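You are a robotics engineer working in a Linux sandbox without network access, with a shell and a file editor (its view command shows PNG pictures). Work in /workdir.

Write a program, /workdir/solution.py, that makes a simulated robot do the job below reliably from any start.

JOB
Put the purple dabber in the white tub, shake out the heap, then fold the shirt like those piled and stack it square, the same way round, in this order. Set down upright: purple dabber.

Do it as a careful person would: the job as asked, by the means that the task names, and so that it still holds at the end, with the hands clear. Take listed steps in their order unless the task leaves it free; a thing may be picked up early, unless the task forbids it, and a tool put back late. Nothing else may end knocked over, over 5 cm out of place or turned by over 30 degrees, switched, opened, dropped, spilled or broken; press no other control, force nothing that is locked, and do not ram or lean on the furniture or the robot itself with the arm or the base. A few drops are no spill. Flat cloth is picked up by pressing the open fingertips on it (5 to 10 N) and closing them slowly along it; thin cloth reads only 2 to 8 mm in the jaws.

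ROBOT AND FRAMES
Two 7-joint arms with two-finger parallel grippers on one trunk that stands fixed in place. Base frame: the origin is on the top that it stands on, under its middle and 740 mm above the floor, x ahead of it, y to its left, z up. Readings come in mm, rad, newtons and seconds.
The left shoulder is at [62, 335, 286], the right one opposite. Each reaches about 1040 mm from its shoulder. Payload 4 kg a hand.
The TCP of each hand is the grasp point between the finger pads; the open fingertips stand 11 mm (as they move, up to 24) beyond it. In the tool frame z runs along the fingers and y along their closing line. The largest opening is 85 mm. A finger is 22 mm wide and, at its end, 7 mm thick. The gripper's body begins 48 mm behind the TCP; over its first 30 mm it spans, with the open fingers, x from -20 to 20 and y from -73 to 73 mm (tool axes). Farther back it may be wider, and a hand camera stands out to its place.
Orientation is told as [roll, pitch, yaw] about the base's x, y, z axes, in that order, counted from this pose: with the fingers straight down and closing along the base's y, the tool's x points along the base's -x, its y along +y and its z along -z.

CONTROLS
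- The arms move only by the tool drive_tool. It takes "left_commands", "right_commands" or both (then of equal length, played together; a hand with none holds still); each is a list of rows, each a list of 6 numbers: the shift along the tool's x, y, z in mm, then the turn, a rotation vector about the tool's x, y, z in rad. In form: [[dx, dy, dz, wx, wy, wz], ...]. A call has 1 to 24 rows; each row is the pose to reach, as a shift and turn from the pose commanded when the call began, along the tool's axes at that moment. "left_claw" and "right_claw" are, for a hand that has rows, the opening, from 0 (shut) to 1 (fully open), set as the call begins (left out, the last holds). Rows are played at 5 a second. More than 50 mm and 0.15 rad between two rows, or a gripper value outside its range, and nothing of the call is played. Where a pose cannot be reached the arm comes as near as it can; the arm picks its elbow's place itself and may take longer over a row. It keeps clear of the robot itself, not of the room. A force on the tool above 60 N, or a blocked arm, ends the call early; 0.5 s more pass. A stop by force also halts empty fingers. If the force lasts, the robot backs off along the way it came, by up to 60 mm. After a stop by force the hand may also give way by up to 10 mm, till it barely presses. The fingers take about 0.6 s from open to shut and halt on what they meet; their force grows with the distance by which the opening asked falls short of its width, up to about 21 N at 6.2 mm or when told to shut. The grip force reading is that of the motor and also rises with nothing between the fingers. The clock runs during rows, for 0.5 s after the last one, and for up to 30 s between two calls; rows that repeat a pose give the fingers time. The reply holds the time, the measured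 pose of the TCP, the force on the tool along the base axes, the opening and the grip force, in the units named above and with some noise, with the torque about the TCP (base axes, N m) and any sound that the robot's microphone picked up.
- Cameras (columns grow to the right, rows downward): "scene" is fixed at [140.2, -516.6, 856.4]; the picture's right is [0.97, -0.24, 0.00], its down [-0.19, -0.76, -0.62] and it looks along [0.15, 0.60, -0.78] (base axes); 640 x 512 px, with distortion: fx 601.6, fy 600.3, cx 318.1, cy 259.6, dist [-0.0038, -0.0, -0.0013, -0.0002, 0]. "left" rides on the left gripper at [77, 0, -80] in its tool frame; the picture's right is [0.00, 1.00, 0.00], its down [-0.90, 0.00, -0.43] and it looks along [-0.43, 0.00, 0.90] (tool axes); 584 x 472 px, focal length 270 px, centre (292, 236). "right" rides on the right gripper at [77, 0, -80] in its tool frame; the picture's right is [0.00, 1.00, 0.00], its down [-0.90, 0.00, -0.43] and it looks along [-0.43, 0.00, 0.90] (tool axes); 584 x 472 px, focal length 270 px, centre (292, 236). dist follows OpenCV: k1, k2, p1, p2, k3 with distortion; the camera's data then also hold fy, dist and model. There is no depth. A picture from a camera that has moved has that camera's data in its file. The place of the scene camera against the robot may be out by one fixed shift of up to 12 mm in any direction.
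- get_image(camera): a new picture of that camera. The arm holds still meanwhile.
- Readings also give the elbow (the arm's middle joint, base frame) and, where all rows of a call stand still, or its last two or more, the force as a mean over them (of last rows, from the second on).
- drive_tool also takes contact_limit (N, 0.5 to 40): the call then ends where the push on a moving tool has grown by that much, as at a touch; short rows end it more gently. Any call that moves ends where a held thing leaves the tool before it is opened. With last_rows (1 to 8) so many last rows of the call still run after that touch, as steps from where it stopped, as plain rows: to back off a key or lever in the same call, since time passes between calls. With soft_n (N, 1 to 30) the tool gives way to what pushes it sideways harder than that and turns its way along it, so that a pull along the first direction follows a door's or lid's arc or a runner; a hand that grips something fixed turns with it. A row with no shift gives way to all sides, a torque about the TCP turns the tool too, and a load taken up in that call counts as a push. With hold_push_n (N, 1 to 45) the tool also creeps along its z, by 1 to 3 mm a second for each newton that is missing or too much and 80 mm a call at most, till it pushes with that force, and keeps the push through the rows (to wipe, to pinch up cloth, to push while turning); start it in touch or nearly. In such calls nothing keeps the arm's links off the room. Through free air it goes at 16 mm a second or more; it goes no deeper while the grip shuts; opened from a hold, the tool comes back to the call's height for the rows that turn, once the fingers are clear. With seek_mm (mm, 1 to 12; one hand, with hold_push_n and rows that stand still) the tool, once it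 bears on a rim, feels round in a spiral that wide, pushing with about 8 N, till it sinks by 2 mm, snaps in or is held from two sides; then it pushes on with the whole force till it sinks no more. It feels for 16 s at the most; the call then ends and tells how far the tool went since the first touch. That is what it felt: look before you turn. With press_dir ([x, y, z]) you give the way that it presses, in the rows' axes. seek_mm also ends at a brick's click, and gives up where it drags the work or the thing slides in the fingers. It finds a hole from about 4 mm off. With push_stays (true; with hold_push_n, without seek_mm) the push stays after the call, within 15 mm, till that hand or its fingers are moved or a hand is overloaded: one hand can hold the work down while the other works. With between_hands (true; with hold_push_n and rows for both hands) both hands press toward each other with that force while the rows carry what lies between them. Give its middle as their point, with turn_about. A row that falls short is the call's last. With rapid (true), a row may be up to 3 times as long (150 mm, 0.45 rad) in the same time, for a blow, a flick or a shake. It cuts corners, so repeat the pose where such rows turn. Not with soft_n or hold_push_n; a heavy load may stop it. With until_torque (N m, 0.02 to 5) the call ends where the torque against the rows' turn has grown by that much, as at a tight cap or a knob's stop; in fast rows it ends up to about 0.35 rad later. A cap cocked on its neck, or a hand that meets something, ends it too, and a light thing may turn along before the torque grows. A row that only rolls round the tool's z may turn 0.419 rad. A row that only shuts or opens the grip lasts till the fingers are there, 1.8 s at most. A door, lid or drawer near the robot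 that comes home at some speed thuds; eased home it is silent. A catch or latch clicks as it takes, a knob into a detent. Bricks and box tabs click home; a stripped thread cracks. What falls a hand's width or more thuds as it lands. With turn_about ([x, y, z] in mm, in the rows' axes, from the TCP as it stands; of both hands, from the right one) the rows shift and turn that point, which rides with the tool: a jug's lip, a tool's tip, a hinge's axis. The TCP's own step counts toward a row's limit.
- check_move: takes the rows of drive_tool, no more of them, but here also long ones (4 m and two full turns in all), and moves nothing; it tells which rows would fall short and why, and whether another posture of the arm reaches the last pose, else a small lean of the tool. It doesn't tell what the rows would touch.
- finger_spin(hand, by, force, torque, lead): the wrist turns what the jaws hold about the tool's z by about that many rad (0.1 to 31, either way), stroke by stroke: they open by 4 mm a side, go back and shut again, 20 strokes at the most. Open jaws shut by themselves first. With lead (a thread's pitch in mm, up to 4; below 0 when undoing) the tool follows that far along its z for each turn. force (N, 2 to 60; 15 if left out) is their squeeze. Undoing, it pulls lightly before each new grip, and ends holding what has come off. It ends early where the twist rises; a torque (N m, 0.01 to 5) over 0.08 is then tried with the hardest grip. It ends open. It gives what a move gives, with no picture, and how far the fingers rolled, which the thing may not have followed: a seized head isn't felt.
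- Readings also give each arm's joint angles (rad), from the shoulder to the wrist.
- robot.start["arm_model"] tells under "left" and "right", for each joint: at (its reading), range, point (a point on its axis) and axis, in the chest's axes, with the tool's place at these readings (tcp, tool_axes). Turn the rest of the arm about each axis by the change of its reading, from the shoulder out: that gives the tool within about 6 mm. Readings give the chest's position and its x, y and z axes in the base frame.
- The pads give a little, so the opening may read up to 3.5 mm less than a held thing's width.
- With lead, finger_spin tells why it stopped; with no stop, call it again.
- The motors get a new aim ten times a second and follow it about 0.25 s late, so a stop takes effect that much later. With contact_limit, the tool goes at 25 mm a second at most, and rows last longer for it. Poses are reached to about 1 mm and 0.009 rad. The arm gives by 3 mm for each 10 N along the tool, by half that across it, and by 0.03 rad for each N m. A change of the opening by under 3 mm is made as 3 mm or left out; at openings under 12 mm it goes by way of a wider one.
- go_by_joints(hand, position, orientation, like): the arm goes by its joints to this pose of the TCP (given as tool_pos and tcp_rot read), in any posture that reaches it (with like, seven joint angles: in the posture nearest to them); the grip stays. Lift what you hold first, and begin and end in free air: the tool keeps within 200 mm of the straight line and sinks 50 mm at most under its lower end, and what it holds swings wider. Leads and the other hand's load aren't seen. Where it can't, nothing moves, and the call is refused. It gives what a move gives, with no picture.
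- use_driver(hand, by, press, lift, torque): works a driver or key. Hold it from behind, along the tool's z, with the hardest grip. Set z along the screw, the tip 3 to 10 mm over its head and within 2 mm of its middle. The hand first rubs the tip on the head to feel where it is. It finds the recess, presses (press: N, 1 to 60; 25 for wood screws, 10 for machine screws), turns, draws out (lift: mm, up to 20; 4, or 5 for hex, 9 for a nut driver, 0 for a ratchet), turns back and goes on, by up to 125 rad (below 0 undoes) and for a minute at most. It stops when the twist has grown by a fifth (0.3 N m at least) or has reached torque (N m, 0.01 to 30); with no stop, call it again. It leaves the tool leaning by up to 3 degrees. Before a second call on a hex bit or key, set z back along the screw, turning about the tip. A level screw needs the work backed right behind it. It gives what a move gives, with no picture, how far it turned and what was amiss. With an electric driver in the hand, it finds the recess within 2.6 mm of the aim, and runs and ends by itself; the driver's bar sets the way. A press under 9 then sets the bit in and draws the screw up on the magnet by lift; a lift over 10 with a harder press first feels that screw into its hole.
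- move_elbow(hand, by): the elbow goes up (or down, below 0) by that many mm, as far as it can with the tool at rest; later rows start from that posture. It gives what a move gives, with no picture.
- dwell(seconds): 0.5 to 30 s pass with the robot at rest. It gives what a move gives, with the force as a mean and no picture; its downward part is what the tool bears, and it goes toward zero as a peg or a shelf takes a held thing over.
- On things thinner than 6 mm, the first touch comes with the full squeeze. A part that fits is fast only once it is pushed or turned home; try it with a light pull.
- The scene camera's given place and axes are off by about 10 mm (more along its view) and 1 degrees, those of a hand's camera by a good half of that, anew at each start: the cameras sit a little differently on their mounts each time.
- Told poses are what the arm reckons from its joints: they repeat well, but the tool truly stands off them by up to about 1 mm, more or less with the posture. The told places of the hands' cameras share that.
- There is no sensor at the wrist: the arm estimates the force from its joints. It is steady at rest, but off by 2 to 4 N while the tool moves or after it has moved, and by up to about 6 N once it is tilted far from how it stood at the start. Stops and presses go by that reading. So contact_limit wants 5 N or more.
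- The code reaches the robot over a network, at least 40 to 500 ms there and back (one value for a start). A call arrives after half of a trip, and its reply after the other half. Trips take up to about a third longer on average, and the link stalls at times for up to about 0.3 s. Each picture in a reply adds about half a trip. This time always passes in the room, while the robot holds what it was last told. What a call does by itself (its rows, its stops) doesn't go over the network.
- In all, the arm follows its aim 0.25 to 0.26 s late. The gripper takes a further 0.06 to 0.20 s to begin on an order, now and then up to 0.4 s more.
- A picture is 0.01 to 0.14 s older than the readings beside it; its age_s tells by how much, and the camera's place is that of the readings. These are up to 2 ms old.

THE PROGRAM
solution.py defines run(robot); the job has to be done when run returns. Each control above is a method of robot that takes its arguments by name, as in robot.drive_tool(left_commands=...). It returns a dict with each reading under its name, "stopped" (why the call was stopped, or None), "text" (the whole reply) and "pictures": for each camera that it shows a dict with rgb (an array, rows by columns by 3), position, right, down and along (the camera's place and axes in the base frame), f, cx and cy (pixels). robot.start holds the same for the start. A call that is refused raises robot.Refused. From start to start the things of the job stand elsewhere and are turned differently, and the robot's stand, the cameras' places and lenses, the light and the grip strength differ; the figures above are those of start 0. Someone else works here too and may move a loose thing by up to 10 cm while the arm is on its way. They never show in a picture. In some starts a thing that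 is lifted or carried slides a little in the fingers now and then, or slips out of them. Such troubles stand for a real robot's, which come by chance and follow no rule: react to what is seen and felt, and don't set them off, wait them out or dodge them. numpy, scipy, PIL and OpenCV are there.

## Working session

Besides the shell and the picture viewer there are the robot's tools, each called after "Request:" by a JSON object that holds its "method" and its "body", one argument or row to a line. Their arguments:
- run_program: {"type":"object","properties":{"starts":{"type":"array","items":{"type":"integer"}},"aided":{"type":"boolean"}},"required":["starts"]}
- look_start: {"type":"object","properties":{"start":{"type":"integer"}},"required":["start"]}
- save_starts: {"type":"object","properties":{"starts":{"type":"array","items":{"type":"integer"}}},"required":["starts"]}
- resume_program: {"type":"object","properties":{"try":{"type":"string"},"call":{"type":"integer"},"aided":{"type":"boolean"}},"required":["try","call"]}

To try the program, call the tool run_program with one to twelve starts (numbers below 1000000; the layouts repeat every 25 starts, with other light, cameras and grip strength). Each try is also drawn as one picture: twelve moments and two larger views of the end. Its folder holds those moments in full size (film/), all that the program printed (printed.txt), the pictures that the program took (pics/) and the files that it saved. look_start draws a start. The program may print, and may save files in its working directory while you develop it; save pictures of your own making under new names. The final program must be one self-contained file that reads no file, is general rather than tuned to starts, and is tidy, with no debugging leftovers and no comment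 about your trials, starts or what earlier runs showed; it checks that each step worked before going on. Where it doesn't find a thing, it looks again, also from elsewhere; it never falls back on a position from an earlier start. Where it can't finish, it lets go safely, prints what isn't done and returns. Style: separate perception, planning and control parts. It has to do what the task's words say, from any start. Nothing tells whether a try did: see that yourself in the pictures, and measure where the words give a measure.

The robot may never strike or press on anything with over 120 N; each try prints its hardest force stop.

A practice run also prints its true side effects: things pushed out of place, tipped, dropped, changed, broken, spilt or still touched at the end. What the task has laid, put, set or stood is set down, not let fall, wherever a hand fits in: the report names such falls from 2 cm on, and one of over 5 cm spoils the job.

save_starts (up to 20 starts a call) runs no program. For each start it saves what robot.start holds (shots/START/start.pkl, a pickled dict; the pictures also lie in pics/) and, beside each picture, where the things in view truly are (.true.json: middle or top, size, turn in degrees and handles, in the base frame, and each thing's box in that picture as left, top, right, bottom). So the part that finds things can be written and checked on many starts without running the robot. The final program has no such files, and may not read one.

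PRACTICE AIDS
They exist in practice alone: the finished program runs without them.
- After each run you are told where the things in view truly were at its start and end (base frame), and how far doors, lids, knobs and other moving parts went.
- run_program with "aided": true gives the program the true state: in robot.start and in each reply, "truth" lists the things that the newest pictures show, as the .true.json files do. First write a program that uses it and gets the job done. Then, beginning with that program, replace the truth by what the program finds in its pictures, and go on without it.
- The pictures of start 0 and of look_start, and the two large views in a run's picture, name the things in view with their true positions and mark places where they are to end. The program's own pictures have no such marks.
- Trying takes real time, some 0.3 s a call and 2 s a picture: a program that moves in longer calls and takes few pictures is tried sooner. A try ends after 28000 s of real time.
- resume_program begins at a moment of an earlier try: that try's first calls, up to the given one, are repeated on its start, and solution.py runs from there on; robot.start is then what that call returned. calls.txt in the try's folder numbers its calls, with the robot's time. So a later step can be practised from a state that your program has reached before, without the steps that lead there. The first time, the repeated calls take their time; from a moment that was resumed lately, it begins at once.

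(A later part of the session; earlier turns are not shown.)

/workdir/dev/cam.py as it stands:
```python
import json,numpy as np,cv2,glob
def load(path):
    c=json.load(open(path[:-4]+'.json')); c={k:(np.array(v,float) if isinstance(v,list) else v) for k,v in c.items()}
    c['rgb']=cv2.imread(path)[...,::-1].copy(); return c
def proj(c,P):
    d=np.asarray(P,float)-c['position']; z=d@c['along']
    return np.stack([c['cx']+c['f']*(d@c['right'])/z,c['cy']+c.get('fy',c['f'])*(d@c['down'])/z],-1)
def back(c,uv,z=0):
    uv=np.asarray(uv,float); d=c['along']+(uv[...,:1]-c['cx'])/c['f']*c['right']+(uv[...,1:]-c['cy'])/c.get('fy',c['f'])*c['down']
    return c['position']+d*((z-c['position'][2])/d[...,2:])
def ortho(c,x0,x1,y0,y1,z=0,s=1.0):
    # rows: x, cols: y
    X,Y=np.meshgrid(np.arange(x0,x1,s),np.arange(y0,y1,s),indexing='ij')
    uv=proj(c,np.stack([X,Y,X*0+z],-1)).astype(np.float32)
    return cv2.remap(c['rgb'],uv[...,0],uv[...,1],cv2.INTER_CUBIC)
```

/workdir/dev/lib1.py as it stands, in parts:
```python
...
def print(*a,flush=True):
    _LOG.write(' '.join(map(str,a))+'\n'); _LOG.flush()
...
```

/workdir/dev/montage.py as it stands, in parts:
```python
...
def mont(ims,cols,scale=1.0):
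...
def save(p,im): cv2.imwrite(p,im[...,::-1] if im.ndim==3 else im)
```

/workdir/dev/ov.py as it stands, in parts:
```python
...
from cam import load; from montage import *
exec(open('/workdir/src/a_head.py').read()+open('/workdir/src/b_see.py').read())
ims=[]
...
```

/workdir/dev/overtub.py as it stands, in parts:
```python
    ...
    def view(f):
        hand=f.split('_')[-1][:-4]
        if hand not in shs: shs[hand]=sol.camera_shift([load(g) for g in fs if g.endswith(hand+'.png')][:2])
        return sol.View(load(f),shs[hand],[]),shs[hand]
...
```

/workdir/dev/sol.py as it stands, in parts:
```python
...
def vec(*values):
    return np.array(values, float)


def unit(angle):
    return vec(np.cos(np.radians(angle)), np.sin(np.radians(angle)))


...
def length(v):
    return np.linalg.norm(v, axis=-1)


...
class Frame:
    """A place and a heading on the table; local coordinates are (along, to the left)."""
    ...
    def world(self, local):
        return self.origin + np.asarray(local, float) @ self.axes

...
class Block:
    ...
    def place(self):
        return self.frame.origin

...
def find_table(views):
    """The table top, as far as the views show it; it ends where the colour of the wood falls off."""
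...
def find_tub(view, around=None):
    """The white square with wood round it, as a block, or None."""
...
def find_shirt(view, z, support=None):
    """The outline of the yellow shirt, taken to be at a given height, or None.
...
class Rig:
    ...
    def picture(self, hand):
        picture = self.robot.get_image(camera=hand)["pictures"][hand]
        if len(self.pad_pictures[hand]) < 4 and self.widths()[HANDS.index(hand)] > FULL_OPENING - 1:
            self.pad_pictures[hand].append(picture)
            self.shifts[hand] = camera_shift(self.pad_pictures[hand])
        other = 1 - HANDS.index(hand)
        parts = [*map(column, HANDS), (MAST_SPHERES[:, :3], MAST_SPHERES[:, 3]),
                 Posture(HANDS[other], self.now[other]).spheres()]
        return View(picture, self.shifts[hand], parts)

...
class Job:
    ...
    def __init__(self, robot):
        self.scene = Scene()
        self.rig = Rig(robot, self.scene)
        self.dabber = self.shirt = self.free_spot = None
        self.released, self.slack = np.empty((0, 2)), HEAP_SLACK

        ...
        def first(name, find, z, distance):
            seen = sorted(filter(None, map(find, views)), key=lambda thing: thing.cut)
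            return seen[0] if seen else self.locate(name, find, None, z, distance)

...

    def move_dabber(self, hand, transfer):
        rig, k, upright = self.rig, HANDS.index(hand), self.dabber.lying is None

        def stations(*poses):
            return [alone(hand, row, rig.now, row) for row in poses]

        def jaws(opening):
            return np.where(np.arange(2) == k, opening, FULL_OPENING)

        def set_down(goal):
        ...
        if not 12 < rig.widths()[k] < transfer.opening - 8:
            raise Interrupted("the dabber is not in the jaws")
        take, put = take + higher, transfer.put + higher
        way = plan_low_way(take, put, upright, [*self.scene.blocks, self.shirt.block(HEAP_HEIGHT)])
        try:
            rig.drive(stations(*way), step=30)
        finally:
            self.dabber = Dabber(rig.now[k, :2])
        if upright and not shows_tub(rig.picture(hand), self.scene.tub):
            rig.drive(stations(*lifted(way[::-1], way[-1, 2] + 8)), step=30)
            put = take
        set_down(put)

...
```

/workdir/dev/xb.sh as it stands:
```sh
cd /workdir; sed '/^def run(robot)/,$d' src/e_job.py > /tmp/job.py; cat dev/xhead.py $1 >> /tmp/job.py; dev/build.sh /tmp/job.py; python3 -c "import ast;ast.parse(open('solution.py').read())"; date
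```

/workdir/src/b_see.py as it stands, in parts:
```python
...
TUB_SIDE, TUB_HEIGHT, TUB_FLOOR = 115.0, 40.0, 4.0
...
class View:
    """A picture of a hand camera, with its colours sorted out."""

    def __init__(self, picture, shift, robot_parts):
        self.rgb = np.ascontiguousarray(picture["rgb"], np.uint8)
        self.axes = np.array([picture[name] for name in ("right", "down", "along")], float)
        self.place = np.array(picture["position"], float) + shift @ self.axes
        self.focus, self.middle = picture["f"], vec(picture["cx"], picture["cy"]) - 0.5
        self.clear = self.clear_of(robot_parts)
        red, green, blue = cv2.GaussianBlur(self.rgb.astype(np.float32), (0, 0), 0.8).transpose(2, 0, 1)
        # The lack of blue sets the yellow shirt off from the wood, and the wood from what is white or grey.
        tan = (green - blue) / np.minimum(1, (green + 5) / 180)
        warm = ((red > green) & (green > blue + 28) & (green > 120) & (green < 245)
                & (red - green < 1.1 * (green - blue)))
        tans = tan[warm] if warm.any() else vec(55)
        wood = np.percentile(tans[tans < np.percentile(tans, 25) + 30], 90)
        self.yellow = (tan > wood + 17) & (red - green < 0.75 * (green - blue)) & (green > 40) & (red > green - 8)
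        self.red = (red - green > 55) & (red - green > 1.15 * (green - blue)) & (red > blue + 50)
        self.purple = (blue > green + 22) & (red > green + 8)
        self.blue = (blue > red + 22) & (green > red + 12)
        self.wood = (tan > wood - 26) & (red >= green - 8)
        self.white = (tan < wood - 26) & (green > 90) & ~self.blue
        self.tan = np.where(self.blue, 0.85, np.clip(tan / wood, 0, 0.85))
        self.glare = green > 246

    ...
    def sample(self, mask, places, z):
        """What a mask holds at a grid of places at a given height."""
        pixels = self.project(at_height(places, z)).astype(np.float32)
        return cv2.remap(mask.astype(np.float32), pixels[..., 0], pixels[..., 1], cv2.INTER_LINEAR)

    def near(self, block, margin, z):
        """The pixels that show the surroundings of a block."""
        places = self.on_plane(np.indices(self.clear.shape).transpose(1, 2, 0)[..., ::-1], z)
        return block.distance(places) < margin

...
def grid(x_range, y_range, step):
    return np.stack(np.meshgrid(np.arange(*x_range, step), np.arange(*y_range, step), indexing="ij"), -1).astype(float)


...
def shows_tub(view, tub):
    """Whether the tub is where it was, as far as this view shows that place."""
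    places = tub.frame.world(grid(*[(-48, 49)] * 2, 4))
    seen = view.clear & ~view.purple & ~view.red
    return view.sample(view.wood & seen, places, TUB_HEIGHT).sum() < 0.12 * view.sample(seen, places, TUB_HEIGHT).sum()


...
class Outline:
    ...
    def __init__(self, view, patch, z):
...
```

View /workdir/viz/t.png

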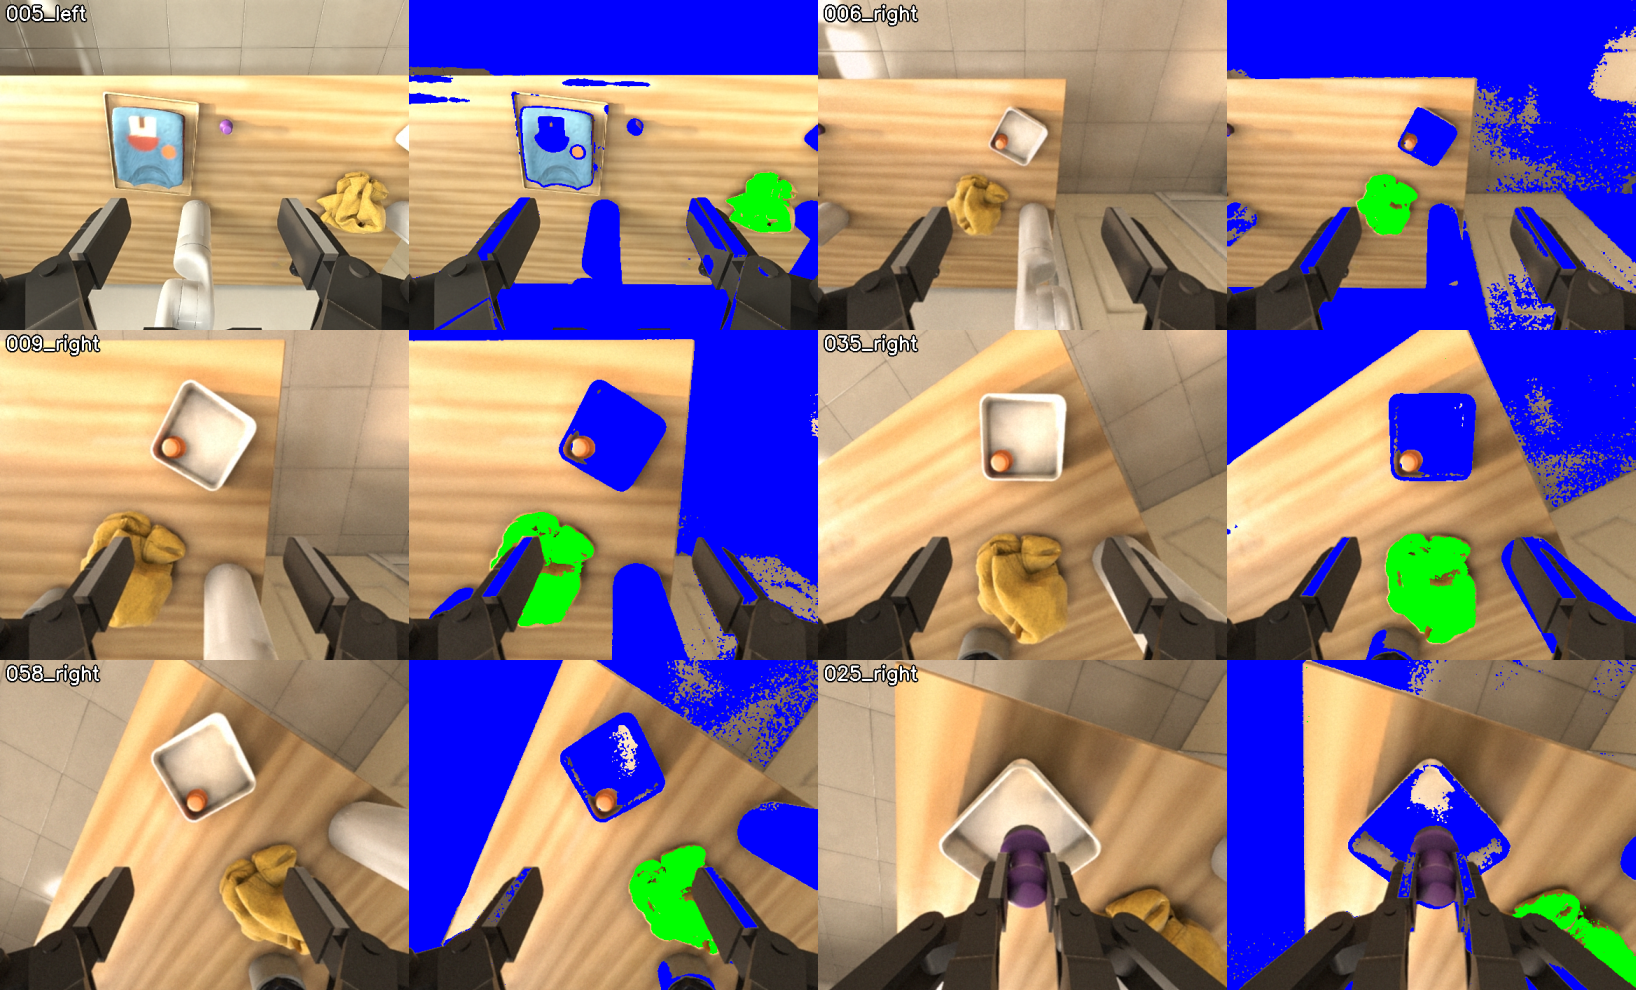

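```bash
cd /workdir && cp -r src src_v9 && cp final_v9.py dev/sol9.py && python3 - <<'E'
import re
p='src/b_see.py'; s=open(p).read()
old='''        tans = tan[warm] if warm.any() else vec(55)
        wood = np.percentile(tans[tans < np.percentile(tans, 25) + 30], 90)
'''
new='''        tans, wood = tan[warm] if warm.any() else vec(55), 0
        for _ in range(2):  # In warm light the floor and the tub pass for wood at first.
            tans = tans[tans > 0.65 * wood]
            wood = np.percentile(tans[tans < np.percentile(tans, 25) + 30], 90)
'''
assert old in s; s=s.replace(old,new)
old='''    return view.sample(view.wood & seen, places, TUB_HEIGHT).sum() < 0.12 * view.sample(seen, places, TUB_HEIGHT).sum()
'''
new='''    table = seen & (view.tan > 0.66)
    return view.sample(table, places, TUB_HEIGHT).sum() < 0.12 * view.sample(seen, places, TUB_HEIGHT).sum()
'''
assert old in s; s=s.replace(old,new); open(p,'w').write(s)
p='src/e_job.py'; s=open(p).read()
old='''        self.dabber = self.shirt = self.free_spot = None
'''
new='''        self.dabber = self.shirt = self.free_spot = self.doubted_tub = None
'''
assert old in s; s=s.replace(old,new)
old='''        if upright and not shows_tub(rig.picture(hand), self.scene.tub):
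'''
new='''        if upright and self.tub_has_moved(rig.picture(hand)):
'''
assert old in s; s=s.replace(old,new)
old='''    def move_dabber(self, hand, transfer):
'''
new='''    def tub_has_moved(self, view):
        """Whether the tub seems gone from under the hand; one found there again after such a doubt is trusted."""
        tub = self.scene.tub
        if shows_tub(view, tub) or (self.doubted_tub and length(self.doubted_tub.place - tub.place) < 12):
            return False
        self.doubted_tub = tub
        return True

    def move_dabber(self, hand, transfer):
'''
assert old in s; s=s.replace(old,new); open(p,'w').write(s)
E
cat src/a_head.py src/b_see.py src/c_plan.py src/d_act.py src/e_job.py > dev/sol.py; cd dev; nproc; cat > overtub4.py <<'E'
import pickle
from cam import *
import sol,sol9
rng=np.random.default_rng(0)
C=[c for c in pickle.load(open('overtub.pkl','rb')) if '128' not in c[0].split('/')[3]]
def cast(c,k):
    c=dict(c); c['rgb']=np.clip(c['rgb']*np.array(k),0,255).astype(np.uint8); return c
def ratio(v,p,h,mask):
    places=sol.Frame(p,h).world(sol.grid(*[(-48,49)]*2,4)); seen=v.clear&~v.purple&~v.red
    return v.sample(mask&seen,places,40).sum()/max(1,v.sample(seen,places,40).sum())
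for k in ((1,1,1),(1.02,1,0.95),(0.98,1,1.05)):
    V=[(sol9.View(cast(load(f),k),sh,[]),sol.View(cast(load(f),k),sh,[]),p,h) for f,sh,p,h in C]
    print('cast',k)
    for name,m in (('old',lambda o,n:(o,o.wood)),*[(t,lambda o,n,t=t:(n,n.tan>t)) for t in (.6,.66,.72)]):
        r=np.array([ratio(m(o,n)[0],p,h,m(o,n)[1]) for o,n,p,h in V])
        caught=[np.mean([ratio(m(o,n)[0],p+d*sol.unit(a),h,m(o,n)[1])>.12 for o,n,p,h in V[::3] for a in range(0,360,45)]).round(2) for d in (25,40,60,90)]
        print(' ',name,'false alarms',(r>.12).sum(),'of',len(r),'worst',np.sort(r)[-3:].round(3),'caught at 25/40/60/90 mm',caught)
E
time python3 overtub4.py
```

```text
2
cast (1, 1, 1)
  old false alarms 3 of 124 worst [0.279 0.348 0.36 ] caught at 25/40/60/90 mm [np.float64(0.56), np.float64(0.68), np.float64(0.75), np.float64(0.78)]
  0.6 false alarms 0 of 124 worst [0.014 0.017 0.023] caught at 25/40/60/90 mm [np.float64(0.49), np.float64(0.66), np.float64(0.74), np.float64(0.78)]
  0.66 false alarms 0 of 124 worst [0.003 0.004 0.005] caught at 25/40/60/90 mm [np.float64(0.4), np.float64(0.66), np.float64(0.74), np.float64(0.77)]
  0.72 false alarms 0 of 124 worst [0.001 0.001 0.001] caught at 25/40/60/90 mm [np.float64(0.35), np.float64(0.62), np.float64(0.72), np.float64(0.76)]
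cast (1.02, 1, 0.95)
  old false alarms 6 of 124 worst [0.44  0.484 0.512] caught at 25/40/60/90 mm [np.float64(0.58), np.float64(0.7), np.float64(0.76), np.float64(0.79)]
  0.6 false alarms 1 of 124 worst [0.054 0.056 0.146] caught at 25/40/60/90 mm [np.float64(0.54), np.float64(0.67), np.float64(0.75), np.float64(0.78)]
  0.66 false alarms 0 of 124 worst [0.017 0.02  0.021] caught at 25/40/60/90 mm [np.float64(0.49), np.float64(0.66), np.float64(0.74), np.float64(0.78)]
  0.72 false alarms 0 of 124 worst [0.003 0.004 0.004] caught at 25/40/60/90 mm [np.float64(0.38), np.float64(0.65), np.float64(0.74), np.float64(0.77)]
cast (0.98, 1, 1.05)
  old false alarms 0 of 124 worst [0.02  0.024 0.038] caught at 25/40/60/90 mm [np.float64(0.53), np.float64(0.68), np.float64(0.74), np.float64(0.77)]
  0.6 false alarms 5 of 124 worst [0.246 0.276 0.291] caught at 25/40/60/90 mm [np.float64(0.43), np.float64(0.67), np.float64(0.73), np.float64(0.77)]
  0.66 false alarms 5 of 124 worst [0.246 0.276 0.291] caught at 25/40/60/90 mm [np.float64(0.37), np.float64(0.63), np.float64(0.73), np.float64(0.76)]
  0.72 false alarms 5 of 124 worst [0.246 0.276 0.291] caught at 25/40/60/90 mm [np.float64(0.34), np.float64(0.56), np.float64(0.68), np.float64(0.72)]
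real	0m41.192s
user	0m37.644s
sys	0m3.629s
```

```bash
cd /workdir && sed -i 's/    table = seen \& (view.tan > 0.66)/    table = seen \& (view.tan > 0.64) \& ~view.blue/' src/b_see.py && cat src/a_head.py src/b_see.py src/c_plan.py src/d_act.py src/e_job.py > dev/sol.py; cd dev; sed -i 's/(n,n.tan>t)) for t in (.6,.66,.72)/(n,(n.tan>t)\&~n.blue)) for t in (.64,)/' overtub4.py; python3 overtub4.py & cat > woodlev2.py <<'E'
import glob
from cam import *
def lev(rgb):
    r,g,b=cv2.GaussianBlur(rgb.astype(np.float32),(0,0),0.8).transpose(2,0,1)
    t=(g-b)/np.minimum(1,(g+5)/180)
    warm=((r>g)&(g>b+28)&(g>120)&(g<245)&(r-g<1.1*(g-b))); ts=t[warm]; w=0; o=[]
    for _ in range(2):
        ts=ts[ts>.65*w]; w=np.percentile(ts[ts<np.percentile(ts,25)+30],90); o.append(w)
    return o
R=[]
for f in sorted(glob.glob('/workdir/runs/0[34][0-9]_start*/pics/*t.png')):
    if '/000_' in f: continue
    a,b=lev(cv2.imread(f)[...,::-1]); R.append((b-a,a,b,f))
R.sort(reverse=True); print(len(R),np.percentile([r[0] for r in R],[50,90,97,99,100]).round(1))
for r in R[:45]: print('%.0f -> %.0f'%r[1:3],r[3][14:])
import pickle; pickle.dump(R,open('woodlev.pkl','wb'))
E
python3 woodlev2.py; wait
```

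```text
cast (1, 1, 1)
  old false alarms 3 of 124 worst [0.279 0.348 0.36 ] caught at 25/40/60/90 mm [np.float64(0.56), np.float64(0.68), np.float64(0.75), np.float64(0.78)]
  0.64 false alarms 0 of 124 worst [0.005 0.006 0.006] caught at 25/40/60/90 mm [np.float64(0.44), np.float64(0.66), np.float64(0.74), np.float64(0.77)]
cast (1.02, 1, 0.95)
  old false alarms 6 of 124 worst [0.44  0.484 0.512] caught at 25/40/60/90 mm [np.float64(0.58), np.float64(0.7), np.float64(0.76), np.float64(0.79)]
  0.64 false alarms 0 of 124 worst [0.024 0.028 0.029] caught at 25/40/60/90 mm [np.float64(0.5), np.float64(0.66), np.float64(0.74), np.float64(0.78)]
cast (0.98, 1, 1.05)
  old false alarms 0 of 124 worst [0.02  0.024 0.038] caught at 25/40/60/90 mm [np.float64(0.53), np.float64(0.68), np.float64(0.74), np.float64(0.77)]
  0.64 false alarms 0 of 124 worst [0.003 0.003 0.005] caught at 25/40/60/90 mm [np.float64(0.37), np.float64(0.63), np.float64(0.72), np.float64(0.76)]
2872 [ 0.   0.2  0.5  3.4 17.9]
60 -> 78 047_start214/pics/155_right.png
60 -> 78 047_start214/pics/135_right.png
59 -> 76 047_start214/pics/048_right.png
59 -> 75 047_start214/pics/176_right.png
58 -> 74 047_start214/pics/081_right.png
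60 -> 75 047_start214/pics/163_right.png
58 -> 73 047_start214/pics/086_right.png
59 -> 74 047_start214/pics/112_right.png
60 -> 74 047_start214/pics/143_right.png
59 -> 74 047_start214/pics/072_right.png
60 -> 72 047_start214/pics/025_right.png
61 -> 74 034_start128/pics/006_right.png
62 -> 74 037_start128/pics/006_right.png
63 -> 74 035_start128/pics/006_right.png
63 -> 74 033_start128/pics/006_right.png
64 -> 73 047_start214/pics/035_right.png
59 -> 69 031_start116/pics/022_right.png
63 -> 71 047_start214/pics/058_right.png
64 -> 71 047_start214/pics/184_right.png
69 -> 74 047_start214/pics/009_right.png
60 -> 66 031_start116/pics/049_right.png
65 -> 71 047_start219/pics/083_right.png
63 -> 68 047_start219/pics/141_right.png
58 -> 63 047_start214/pics/092_right.png
69 -> 74 047_start214/pics/098_right.png
64 -> 69 047_start219/pics/029_right.png
68 -> 72 033_start131/pics/038_right.png
64 -> 67 047_start219/pics/023_right.png
68 -> 72 047_start214/pics/122_right.png
64 -> 67 044_start190/pics/024_right.png
51 -> 53 037_start139/pics/068_right.png
51 -> 53 037_start139/pics/090_right.png
48 -> 50 037_start139/pics/102_right.png
62 -> 64 047_start214/pics/006_right.png
45 -> 46 037_start139/pics/080_right.png
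51 -> 52 037_start139/pics/055_right.png
67 -> 68 047_start219/pics/006_right.png
50 -> 52 037_start139/pics/078_right.png
64 -> 65 046_start199/pics/066_left.png
50 -> 51 037_start139/pics/043_right.png
70 -> 71 033_start128/pics/070_right.png
58 -> 59 040_start181/pics/029_right.png
66 -> 67 032_start118/pics/155_right.png
78 -> 78 037_start128/pics/050_right.png
67 -> 68 038_start139/pics/699_left.png
```

```bash
cd /workdir/dev && cat > casttest.py <<'E'
import glob,sys
from cam import *; from montage import *
import sol,sol9
from scipy import spatial
def cast(c,k):
    c=dict(c); c['rgb']=np.clip(c['rgb']*np.array(k),0,255).astype(np.uint8); return c
def gap(a,b):
    if a is None or b is None: return 0 if a is b else 999
    return max(np.percentile(spatial.cKDTree(a.points).query(b.points)[0],98),np.percentile(spatial.cKDTree(b.points).query(a.points)[0],98))
Z=np.zeros(3); k=(1.025,1,0.94)
for d in sys.argv[1:]:
    fs=sorted(glob.glob(f'/workdir/runs/{d}/pics/*t.png'))[2:]
    out=[]
    for f in fs[-7:-4]+fs[-3:-2]:
        c=load(f); ref=sol9.find_shirt(sol9.View(c,Z,[]),5)
        out.append('%d/%d/%d'%(gap(ref,sol.find_shirt(sol.View(c,Z,[]),5)),gap(ref,sol9.find_shirt(sol9.View(cast(c,k),Z,[]),5)),gap(ref,sol.find_shirt(sol.View(cast(c,k),Z,[]),5))))
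    tubs=[]
    for f in (fs[2],fs[-1]):
        c=load(f); ref=sol9.find_tub(sol9.View(c,Z,[]))
        for m,cc in ((sol,c),(sol9,cast(c,k)),(sol,cast(c,k))):
            t=m.find_tub(m.View(cc,Z,[])); tubs.append(-1 if t is None or ref is None else int(sol.length(t.place-ref.place)))
    tab=[]
    for m,kk in ((sol9,(1,1,1)),(sol,(1,1,1)),(sol9,k),(sol,k)):
        t=m.find_table([m.View(cast(load(f),kk),Z,[]) for f in fs[:2]]); tab.append((int(t.size[0]/2),int(t.place[1]+t.size[1]/2),int(t.place[1]-t.size[1]/2)))
    print(d,'shirt new/oldcast/newcast',out,'tub',tubs,'table',tab,flush=True)
E
python3 casttest.py 044_start190 046_start200 047_start219 047_start220 046_start209 > /tmp/a.txt & python3 casttest.py 046_start199 044_start198 047_start213 046_start206 047_start214; wait; cat /tmp/a.txt
python3 - <<'E'
from cam import *; from montage import *
import sol,sol9
ims=[]
for n in ('047_start214/pics/035_right','047_start214/pics/081_right','033_start128/pics/006_right','047_start219/pics/083_right'):
    c=load(f'/workdir/runs/{n}.png'); ims.append(lab(c['rgb'],n[4:]))
    for mod in (sol9,sol):
        v=mod.View(c,np.zeros(3),[]); m=v.rgb.copy(); m[v.white]=(0,0,255); m[v.yellow]=(0,255,0); ims.append(lab(m,'old' if mod is sol9 else 'new'))
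save('/workdir/viz/t.png',mont(ims,3,0.7))
E
```

```text
046_start199 shirt new/oldcast/newcast ['0/0/0', '3/3/3', '2/0/2', '1/0/1'] tub [0, 0, 0, 0, 0, 0] table [(568, 904, -404), (568, 904, -404), (568, 904, -404), (568, 904, -404)]
044_start198 shirt new/oldcast/newcast ['3/2/1', '1/1/1', '3/1/1', '1/1/1'] tub [0, 0, 0, 0, 0, 0] table [(556, 900, -456), (556, 900, -456), (572, 900, -456), (572, 900, -456)]
047_start213 shirt new/oldcast/newcast ['0/0/0', '1/1/2', '2/2/2', '1/1/1'] tub [0, 0, 0, 0, 0, 0] table [(564, 904, -404), (564, 904, -404), (564, 904, -404), (564, 904, -404)]
046_start206 shirt new/oldcast/newcast ['0/0/0', '2/2/1', '0/2/2', '1/1/0'] tub [0, 0, 0, 0, 0, 0] table [(568, 900, -452), (568, 900, -452), (568, 900, -452), (568, 900, -452)]
047_start214 shirt new/oldcast/newcast ['1/1/1', '0/0/0', '0/0/0', '0/1/0'] tub [0, -1, 0, -1, -1, -1] table [(476, 904, -412), (476, 904, -412), (476, 904, -900), (472, 904, -412)]
044_start190 shirt new/oldcast/newcast ['1/1/1', '0/1/1', '1/2/1', '0/0/1'] tub [0, 0, 0, 0, 0, 0] table [(568, 904, -456), (568, 904, -456), (568, 904, -456), (568, 904, -456)]
046_start200 shirt new/oldcast/newcast ['0/0/0', '2/2/2', '1/3/3', '1/1/0'] tub [0, 0, 4, 0, 0, 0] table [(572, 896, -448), (572, 896, -448), (572, 896, -448), (572, 896, -448)]
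047_start219 shirt new/oldcast/newcast ['0/1/1', '0/1/1', '4/3/2', '1/1/0'] tub [0, -1, 0, 0, 0, 0] table [(576, 900, -456), (576, 900, -456), (576, 900, -456), (576, 900, -456)]
047_start220 shirt new/oldcast/newcast ['1/0/3', '0/0/0', '0/1/1', '1/1/0'] tub [0, 0, 0, 0, 0, 0] table [(568, 896, -448), (568, 896, -448), (572, 896, -448), (568, 896, -448)]
046_start209 shirt new/oldcast/newcast ['0/0/0', '0/1/0', '1/324/2', '1/2/1'] tub [0, 0, 0, 0, -1, -1] table [(520, 900, -444), (520, 900, -444), (520, 900, -896), (520, 900, -444)]
```

View /workdir/viz/t.png

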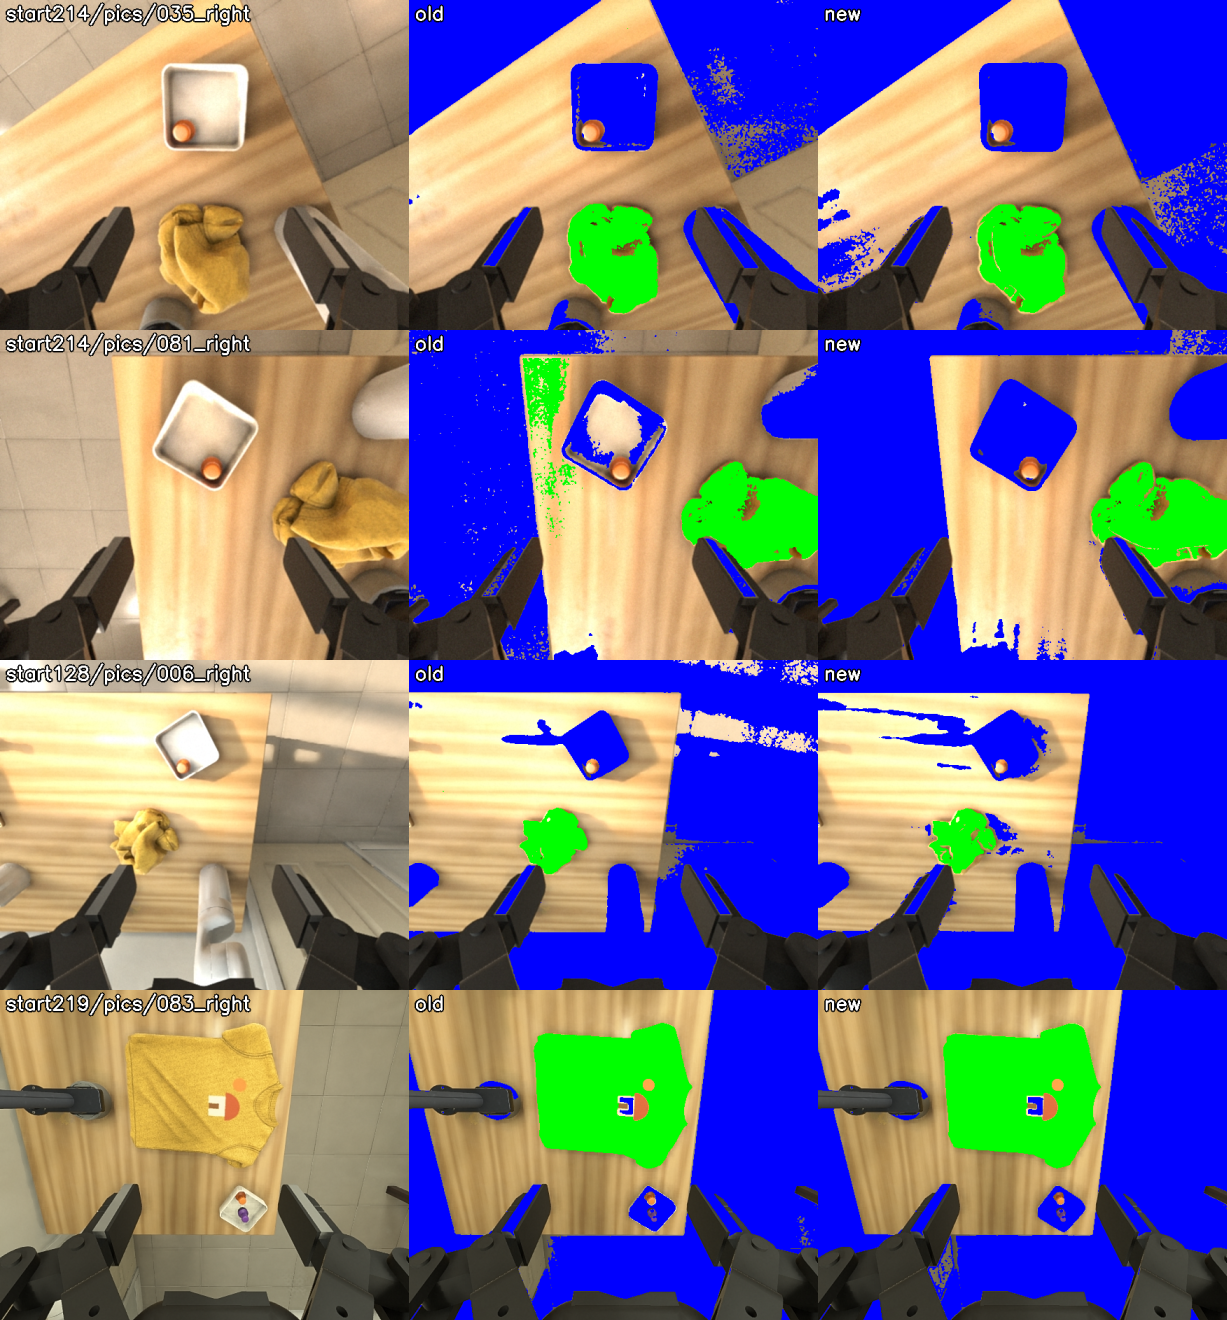

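```bash
cd /workdir/dev && python3 - <<'E'
import glob
from cam import *; from montage import *
import sol
def cast(c,k):
    c=dict(c); c['rgb']=np.clip(c['rgb']*np.array(k),0,255).astype(np.uint8); return c
def lev(rgb,q=.65,n=4):
    r,g,b=cv2.GaussianBlur(rgb.astype(np.float32),(0,0),0.8).transpose(2,0,1)
    t=(g-b)/np.minimum(1,(g+5)/180)
    warm=((r>g)&(g>b+28)&(g>120)&(g<245)&(r-g<1.1*(g-b))); ts=t[warm]; w=0; o=[]; h=np.histogram(ts,np.arange(25,121,5))[0]//1000
    for _ in range(n):
        ts=ts[ts>q*w]; w=np.percentile(ts[ts<np.percentile(ts,25)+30],90); o.append(int(w))
    return o,h
f=sorted(glob.glob('/workdir/runs/046_start209/pics/*t.png'))[-1]; ims=[]
for k in ((1,1,1),(1.025,1,.94)):
    c=cast(load(f),k); print(lev(c['rgb'])); v=sol.View(c,np.zeros(3),[]); m=v.rgb.copy(); m[v.white]=(0,0,255); m[v.yellow]=(0,255,0); ims+=[v.rgb,m]
    print(sol.find_tub(v),sol.find_tub(v,sol.vec(399,-280)))
save('/workdir/viz/t.png',mont(ims,4,0.7))
E
```

```text
([67, 67, 67, 67], array([ 1,  5, 12,  1,  1,  3, 14, 42, 25,  2,  0,  0,  0,  0,  0,  0,  0,
        0,  0]))
Block(frame=Frame(origin=array([ 396., -276.]), heading=56), size=(115.0, 115.0), top=40.0, cut=np.False_) Block(frame=Frame(origin=array([ 395., -274.]), heading=56), size=(115.0, 115.0), top=40.0, cut=np.False_)
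([51, 51, 53, 62], array([ 0, 27, 55, 10,  9,  3,  1,  5, 17, 38, 24,  1,  0,  0,  0,  0,  0,
        0,  0]))
None None
```

View /workdir/viz/t.png

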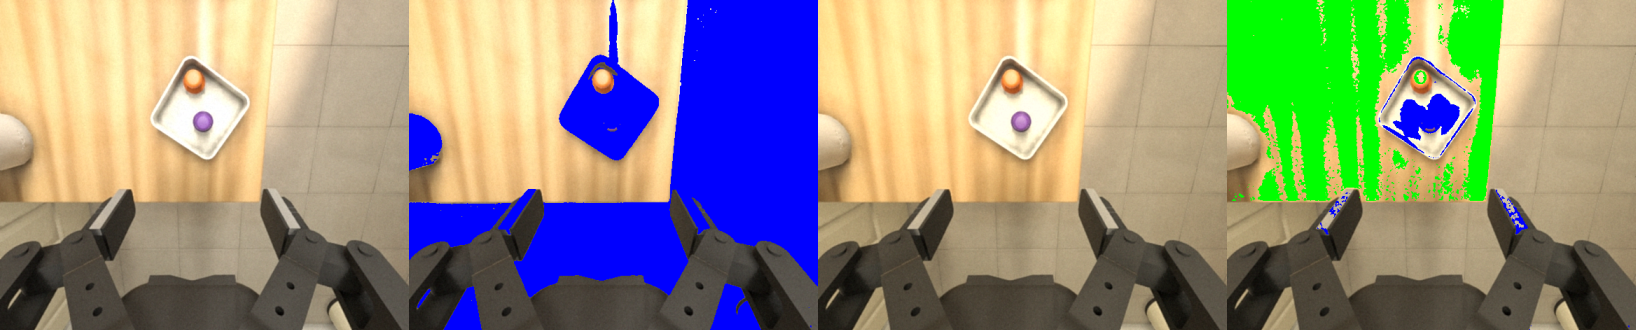

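```bash
cd /workdir && python3 - <<'E'
p='src/b_see.py'; s=open(p).read()
for old,new in (('    def __init__(self, picture, shift, robot_parts):\n','    def __init__(self, picture, shift, robot_parts, table=None):\n'),
 ('                & (red - green < 1.1 * (green - blue)))\n        tans','                & (red - green < 1.1 * (green - blue)) & (table is None or self.near(table, 0, 0)))\n        tans')):
    assert s.count(old)==1; s=s.replace(old,new)
open(p,'w').write(s)
p='src/d_act.py'; s=open(p).read()
old='return View(picture, self.shifts[hand], parts)'; assert old in s
open(p,'w').write(s.replace(old,'return View(picture, self.shifts[hand], parts, self.scene.table)'))
E
cat src/a_head.py src/b_see.py src/c_plan.py src/d_act.py src/e_job.py > dev/sol.py; cd dev; cat > woodlev3.py <<'E'
import glob,sys
from cam import *
import sol,sol9
Z=np.zeros(3)
def cast(c,k):
    c=dict(c); c['rgb']=np.clip(c['rgb']*np.array(k),0,255).astype(np.uint8); return c
def wood(v):
    r,g,b=cv2.GaussianBlur(v.rgb.astype(np.float32),(0,0),0.8).transpose(2,0,1); t=(g-b)/np.minimum(1,(g+5)/180)
    m=(v.tan>.2)&(v.tan<.8); return float(np.median(t[m]/v.tan[m]))
k=(1.025,1,.94)
for d in sorted(glob.glob('/workdir/runs/04[467]_start*'))[int(sys.argv[1])::2]:
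    fs=sorted(glob.glob(d+'/pics/*t.png'))[2:18]
    table=sol.find_table([sol.View(load(f),Z,[]) for f in fs[:2]]); D=[];W=[];lost=0
    for f in fs[2:]:
        c=load(f); new=wood(sol.View(c,Z,[],table)); D.append(new-wood(sol9.View(c,Z,[]))); W.append(wood(sol.View(cast(c,k),Z,[],table))-new)
    for f in (fs[2],fs[-1]) if '214' not in d else (fs[2],):
        a=sol.find_tub(sol.View(load(f),Z,[],table)); lost+=a is not None and sol.find_tub(sol.View(cast(load(f),k),Z,[],table)) is None
    print(d[-3:],'new-old %.1f..%.1f'%(min(D),max(D)),' cast-new %.0f..%.0f'%(min(W),max(W)),'tub lost under cast',lost,flush=True)
E
python3 woodlev3.py 0 > /tmp/a.txt & python3 woodlev3.py 1 > /tmp/b.txt; wait; sort /tmp/a.txt /tmp/b.txt
```

```text
187 new-old -0.1..0.1  cast-new 9..10 tub lost under cast 0
188 new-old -0.6..0.1  cast-new 8..10 tub lost under cast 0
189 new-old 0.0..0.2  cast-new 8..10 tub lost under cast 0
190 new-old 0.0..3.3  cast-new 8..10 tub lost under cast 0
191 new-old 0.0..0.1  cast-new 8..10 tub lost under cast 0
192 new-old -0.1..0.0  cast-new 8..9 tub lost under cast 0
193 new-old 0.0..0.1  cast-new 8..10 tub lost under cast 0
194 new-old 0.0..0.1  cast-new 8..9 tub lost under cast 0
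195 new-old 0.0..0.2  cast-new 7..10 tub lost under cast 0
196 new-old 0.0..0.1  cast-new 7..8 tub lost under cast 0
197 new-old 0.0..0.1  cast-new 8..9 tub lost under cast 0
198 new-old -0.0..0.6  cast-new 7..9 tub lost under cast 0
199 new-old 0.0..1.2  cast-new 7..9 tub lost under cast 0
200 new-old 0.0..0.2  cast-new 8..10 tub lost under cast 0
201 new-old -0.3..0.2  cast-new 8..11 tub lost under cast 0
202 new-old 0.0..0.2  cast-new 8..11 tub lost under cast 0
203 new-old 0.0..0.0  cast-new 8..11 tub lost under cast 0
204 new-old -0.9..0.1  cast-new 8..10 tub lost under cast 0
205 new-old 0.0..0.1  cast-new 8..9 tub lost under cast 0
206 new-old 0.0..0.3  cast-new 7..9 tub lost under cast 0
207 new-old 0.0..0.1  cast-new 8..10 tub lost under cast 0
208 new-old 0.0..0.0  cast-new 8..10 tub lost under cast 0
209 new-old 0.0..0.4  cast-new 8..10 tub lost under cast 0
210 new-old -0.0..0.1  cast-new 8..9 tub lost under cast 0
211 new-old 0.0..0.1  cast-new 9..11 tub lost under cast 0
212 new-old -0.1..0.2  cast-new 8..9 tub lost under cast 0
213 new-old 0.0..0.1  cast-new 8..10 tub lost under cast 0
214 new-old 0.1..16.9  cast-new 8..10 tub lost under cast 0
215 new-old 0.0..0.0  cast-new 7..9 tub lost under cast 0
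216 new-old -0.0..0.1  cast-new 8..10 tub lost under cast 0
217 new-old -0.0..0.1  cast-new 8..11 tub lost under cast 0
218 new-old -0.0..0.3  cast-new 7..8 tub lost under cast 0
219 new-old 0.0..5.6  cast-new 7..10 tub lost under cast 0
220 new-old -0.1..0.8  cast-new 7..10 tub lost under cast 0
221 new-old 0.0..0.3  cast-new 7..8 tub lost under cast 0
222 new-old 0.0..0.2  cast-new 8..10 tub lost under cast 0
```

```bash
cd /workdir && bash dev/build.sh src/e_job.py nolog && python3 -m py_compile solution.py && awk 'length>120' solution.py | wc -l && cp solution.py final_v10.py && cp solution.py dev/sol.py && diff final_v9.py solution.py; md5sum solution.py; cd dev; for d in ../runs/047_*; do echo -n "${d: -3}:$(ls $d/pics/*.png | wc -l) "; done; echo; python3 fin2.py 047 211:327,307,77 212:308,315,103 213:333,460,79 215:305,406,94 216:382,431,87 217:302,419,102 218:337,430,62 219:322,417,91 220:307,424,81 221:308,401,92 222:325,460,105
```

```text
0
273c273
<     def __init__(self, picture, shift, robot_parts):
---
>     def __init__(self, picture, shift, robot_parts, table=None):
283,285c283,287
<                 & (red - green < 1.1 * (green - blue)))
<         tans = tan[warm] if warm.any() else vec(55)
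<         wood = np.percentile(tans[tans < np.percentile(tans, 25) + 30], 90)
---
>                 & (red - green < 1.1 * (green - blue)) & (table is None or self.near(table, 0, 0)))
>         tans, wood = tan[warm] if warm.any() else vec(55), 0
>         for _ in range(2):  # In warm light the floor and the tub pass for wood at first.
>             tans = tans[tans > 0.65 * wood]
>             wood = np.percentile(tans[tans < np.percentile(tans, 25) + 30], 90)
378c380,381
<     return view.sample(view.wood & seen, places, TUB_HEIGHT).sum() < 0.12 * view.sample(seen, places, TUB_HEIGHT).sum()
---
>     table = seen & (view.tan > 0.64) & ~view.blue
>     return view.sample(table, places, TUB_HEIGHT).sum() < 0.12 * view.sample(seen, places, TUB_HEIGHT).sum()
1320c1323
<         return View(picture, self.shifts[hand], parts)
---
>         return View(picture, self.shifts[hand], parts, self.scene.table)
1387c1390
<         self.dabber = self.shirt = self.free_spot = None
---
>         self.dabber = self.shirt = self.free_spot = self.doubted_tub = None
1491a1495,1502
>     def tub_has_moved(self, view):
>         """Whether the tub seems gone from under the hand; one found there again after such a doubt is trusted."""
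>         tub = self.scene.tub
>         if shows_tub(view, tub) or (self.doubted_tub and length(self.doubted_tub.place - tub.place) < 12):
>             return False
>         self.doubted_tub = tub
>         return True
> 
1524c1535
<         if upright and not shows_tub(rig.picture(hand), self.scene.tub):
---
>         if upright and self.tub_has_moved(rig.picture(hand)):
008a0b77f112dec1d32247497184aed3  solution.py
211:17 212:17 213:17 214:40 215:17 216:17 217:17 218:17 219:17 220:17 221:17 222:17 
211 size [227. 192.] edges beyond pile [-3.  1.  0.  3.] sticks out [7. 2. 0. 7.]
212 size [238. 189.] edges beyond pile [11. -2.  1. -1.] sticks out [8. 2. 0. 2.]
213 size [235. 196.] edges beyond pile [5. 1. 7. 1.] sticks out [7. 6. 0. 3.]
215 size [231. 198.] edges beyond pile [1. 1. 6. 3.] sticks out [8. 5. 0. 5.]
216 size [225. 203.] edges beyond pile [-1. -3. 11.  3.] sticks out [7. 2. 1. 2.]
217 size [235. 185.] edges beyond pile [  7.  -1.   8. -12.] sticks out [3. 2. 3. 2.]
218 size [227. 201.] edges beyond pile [ 6. -8.  5.  7.] sticks out [5. 1. 5. 1.]
219 size [216. 199.] edges beyond pile [-13.  -0.   7.   3.] sticks out [8. 0. 0. 1.]
220 size [221. 198.] edges beyond pile [-6. -2. 11. -2.] sticks out [10.  2.  1.  4.]
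221 size [219. 197.] edges beyond pile [-5. -5. 10. -2.] sticks out [5. 3. 4. 3.]
222 size [225. 189.] edges beyond pile [-3. -0.  0. -0.] sticks out [9. 0. 1. 1.]
```

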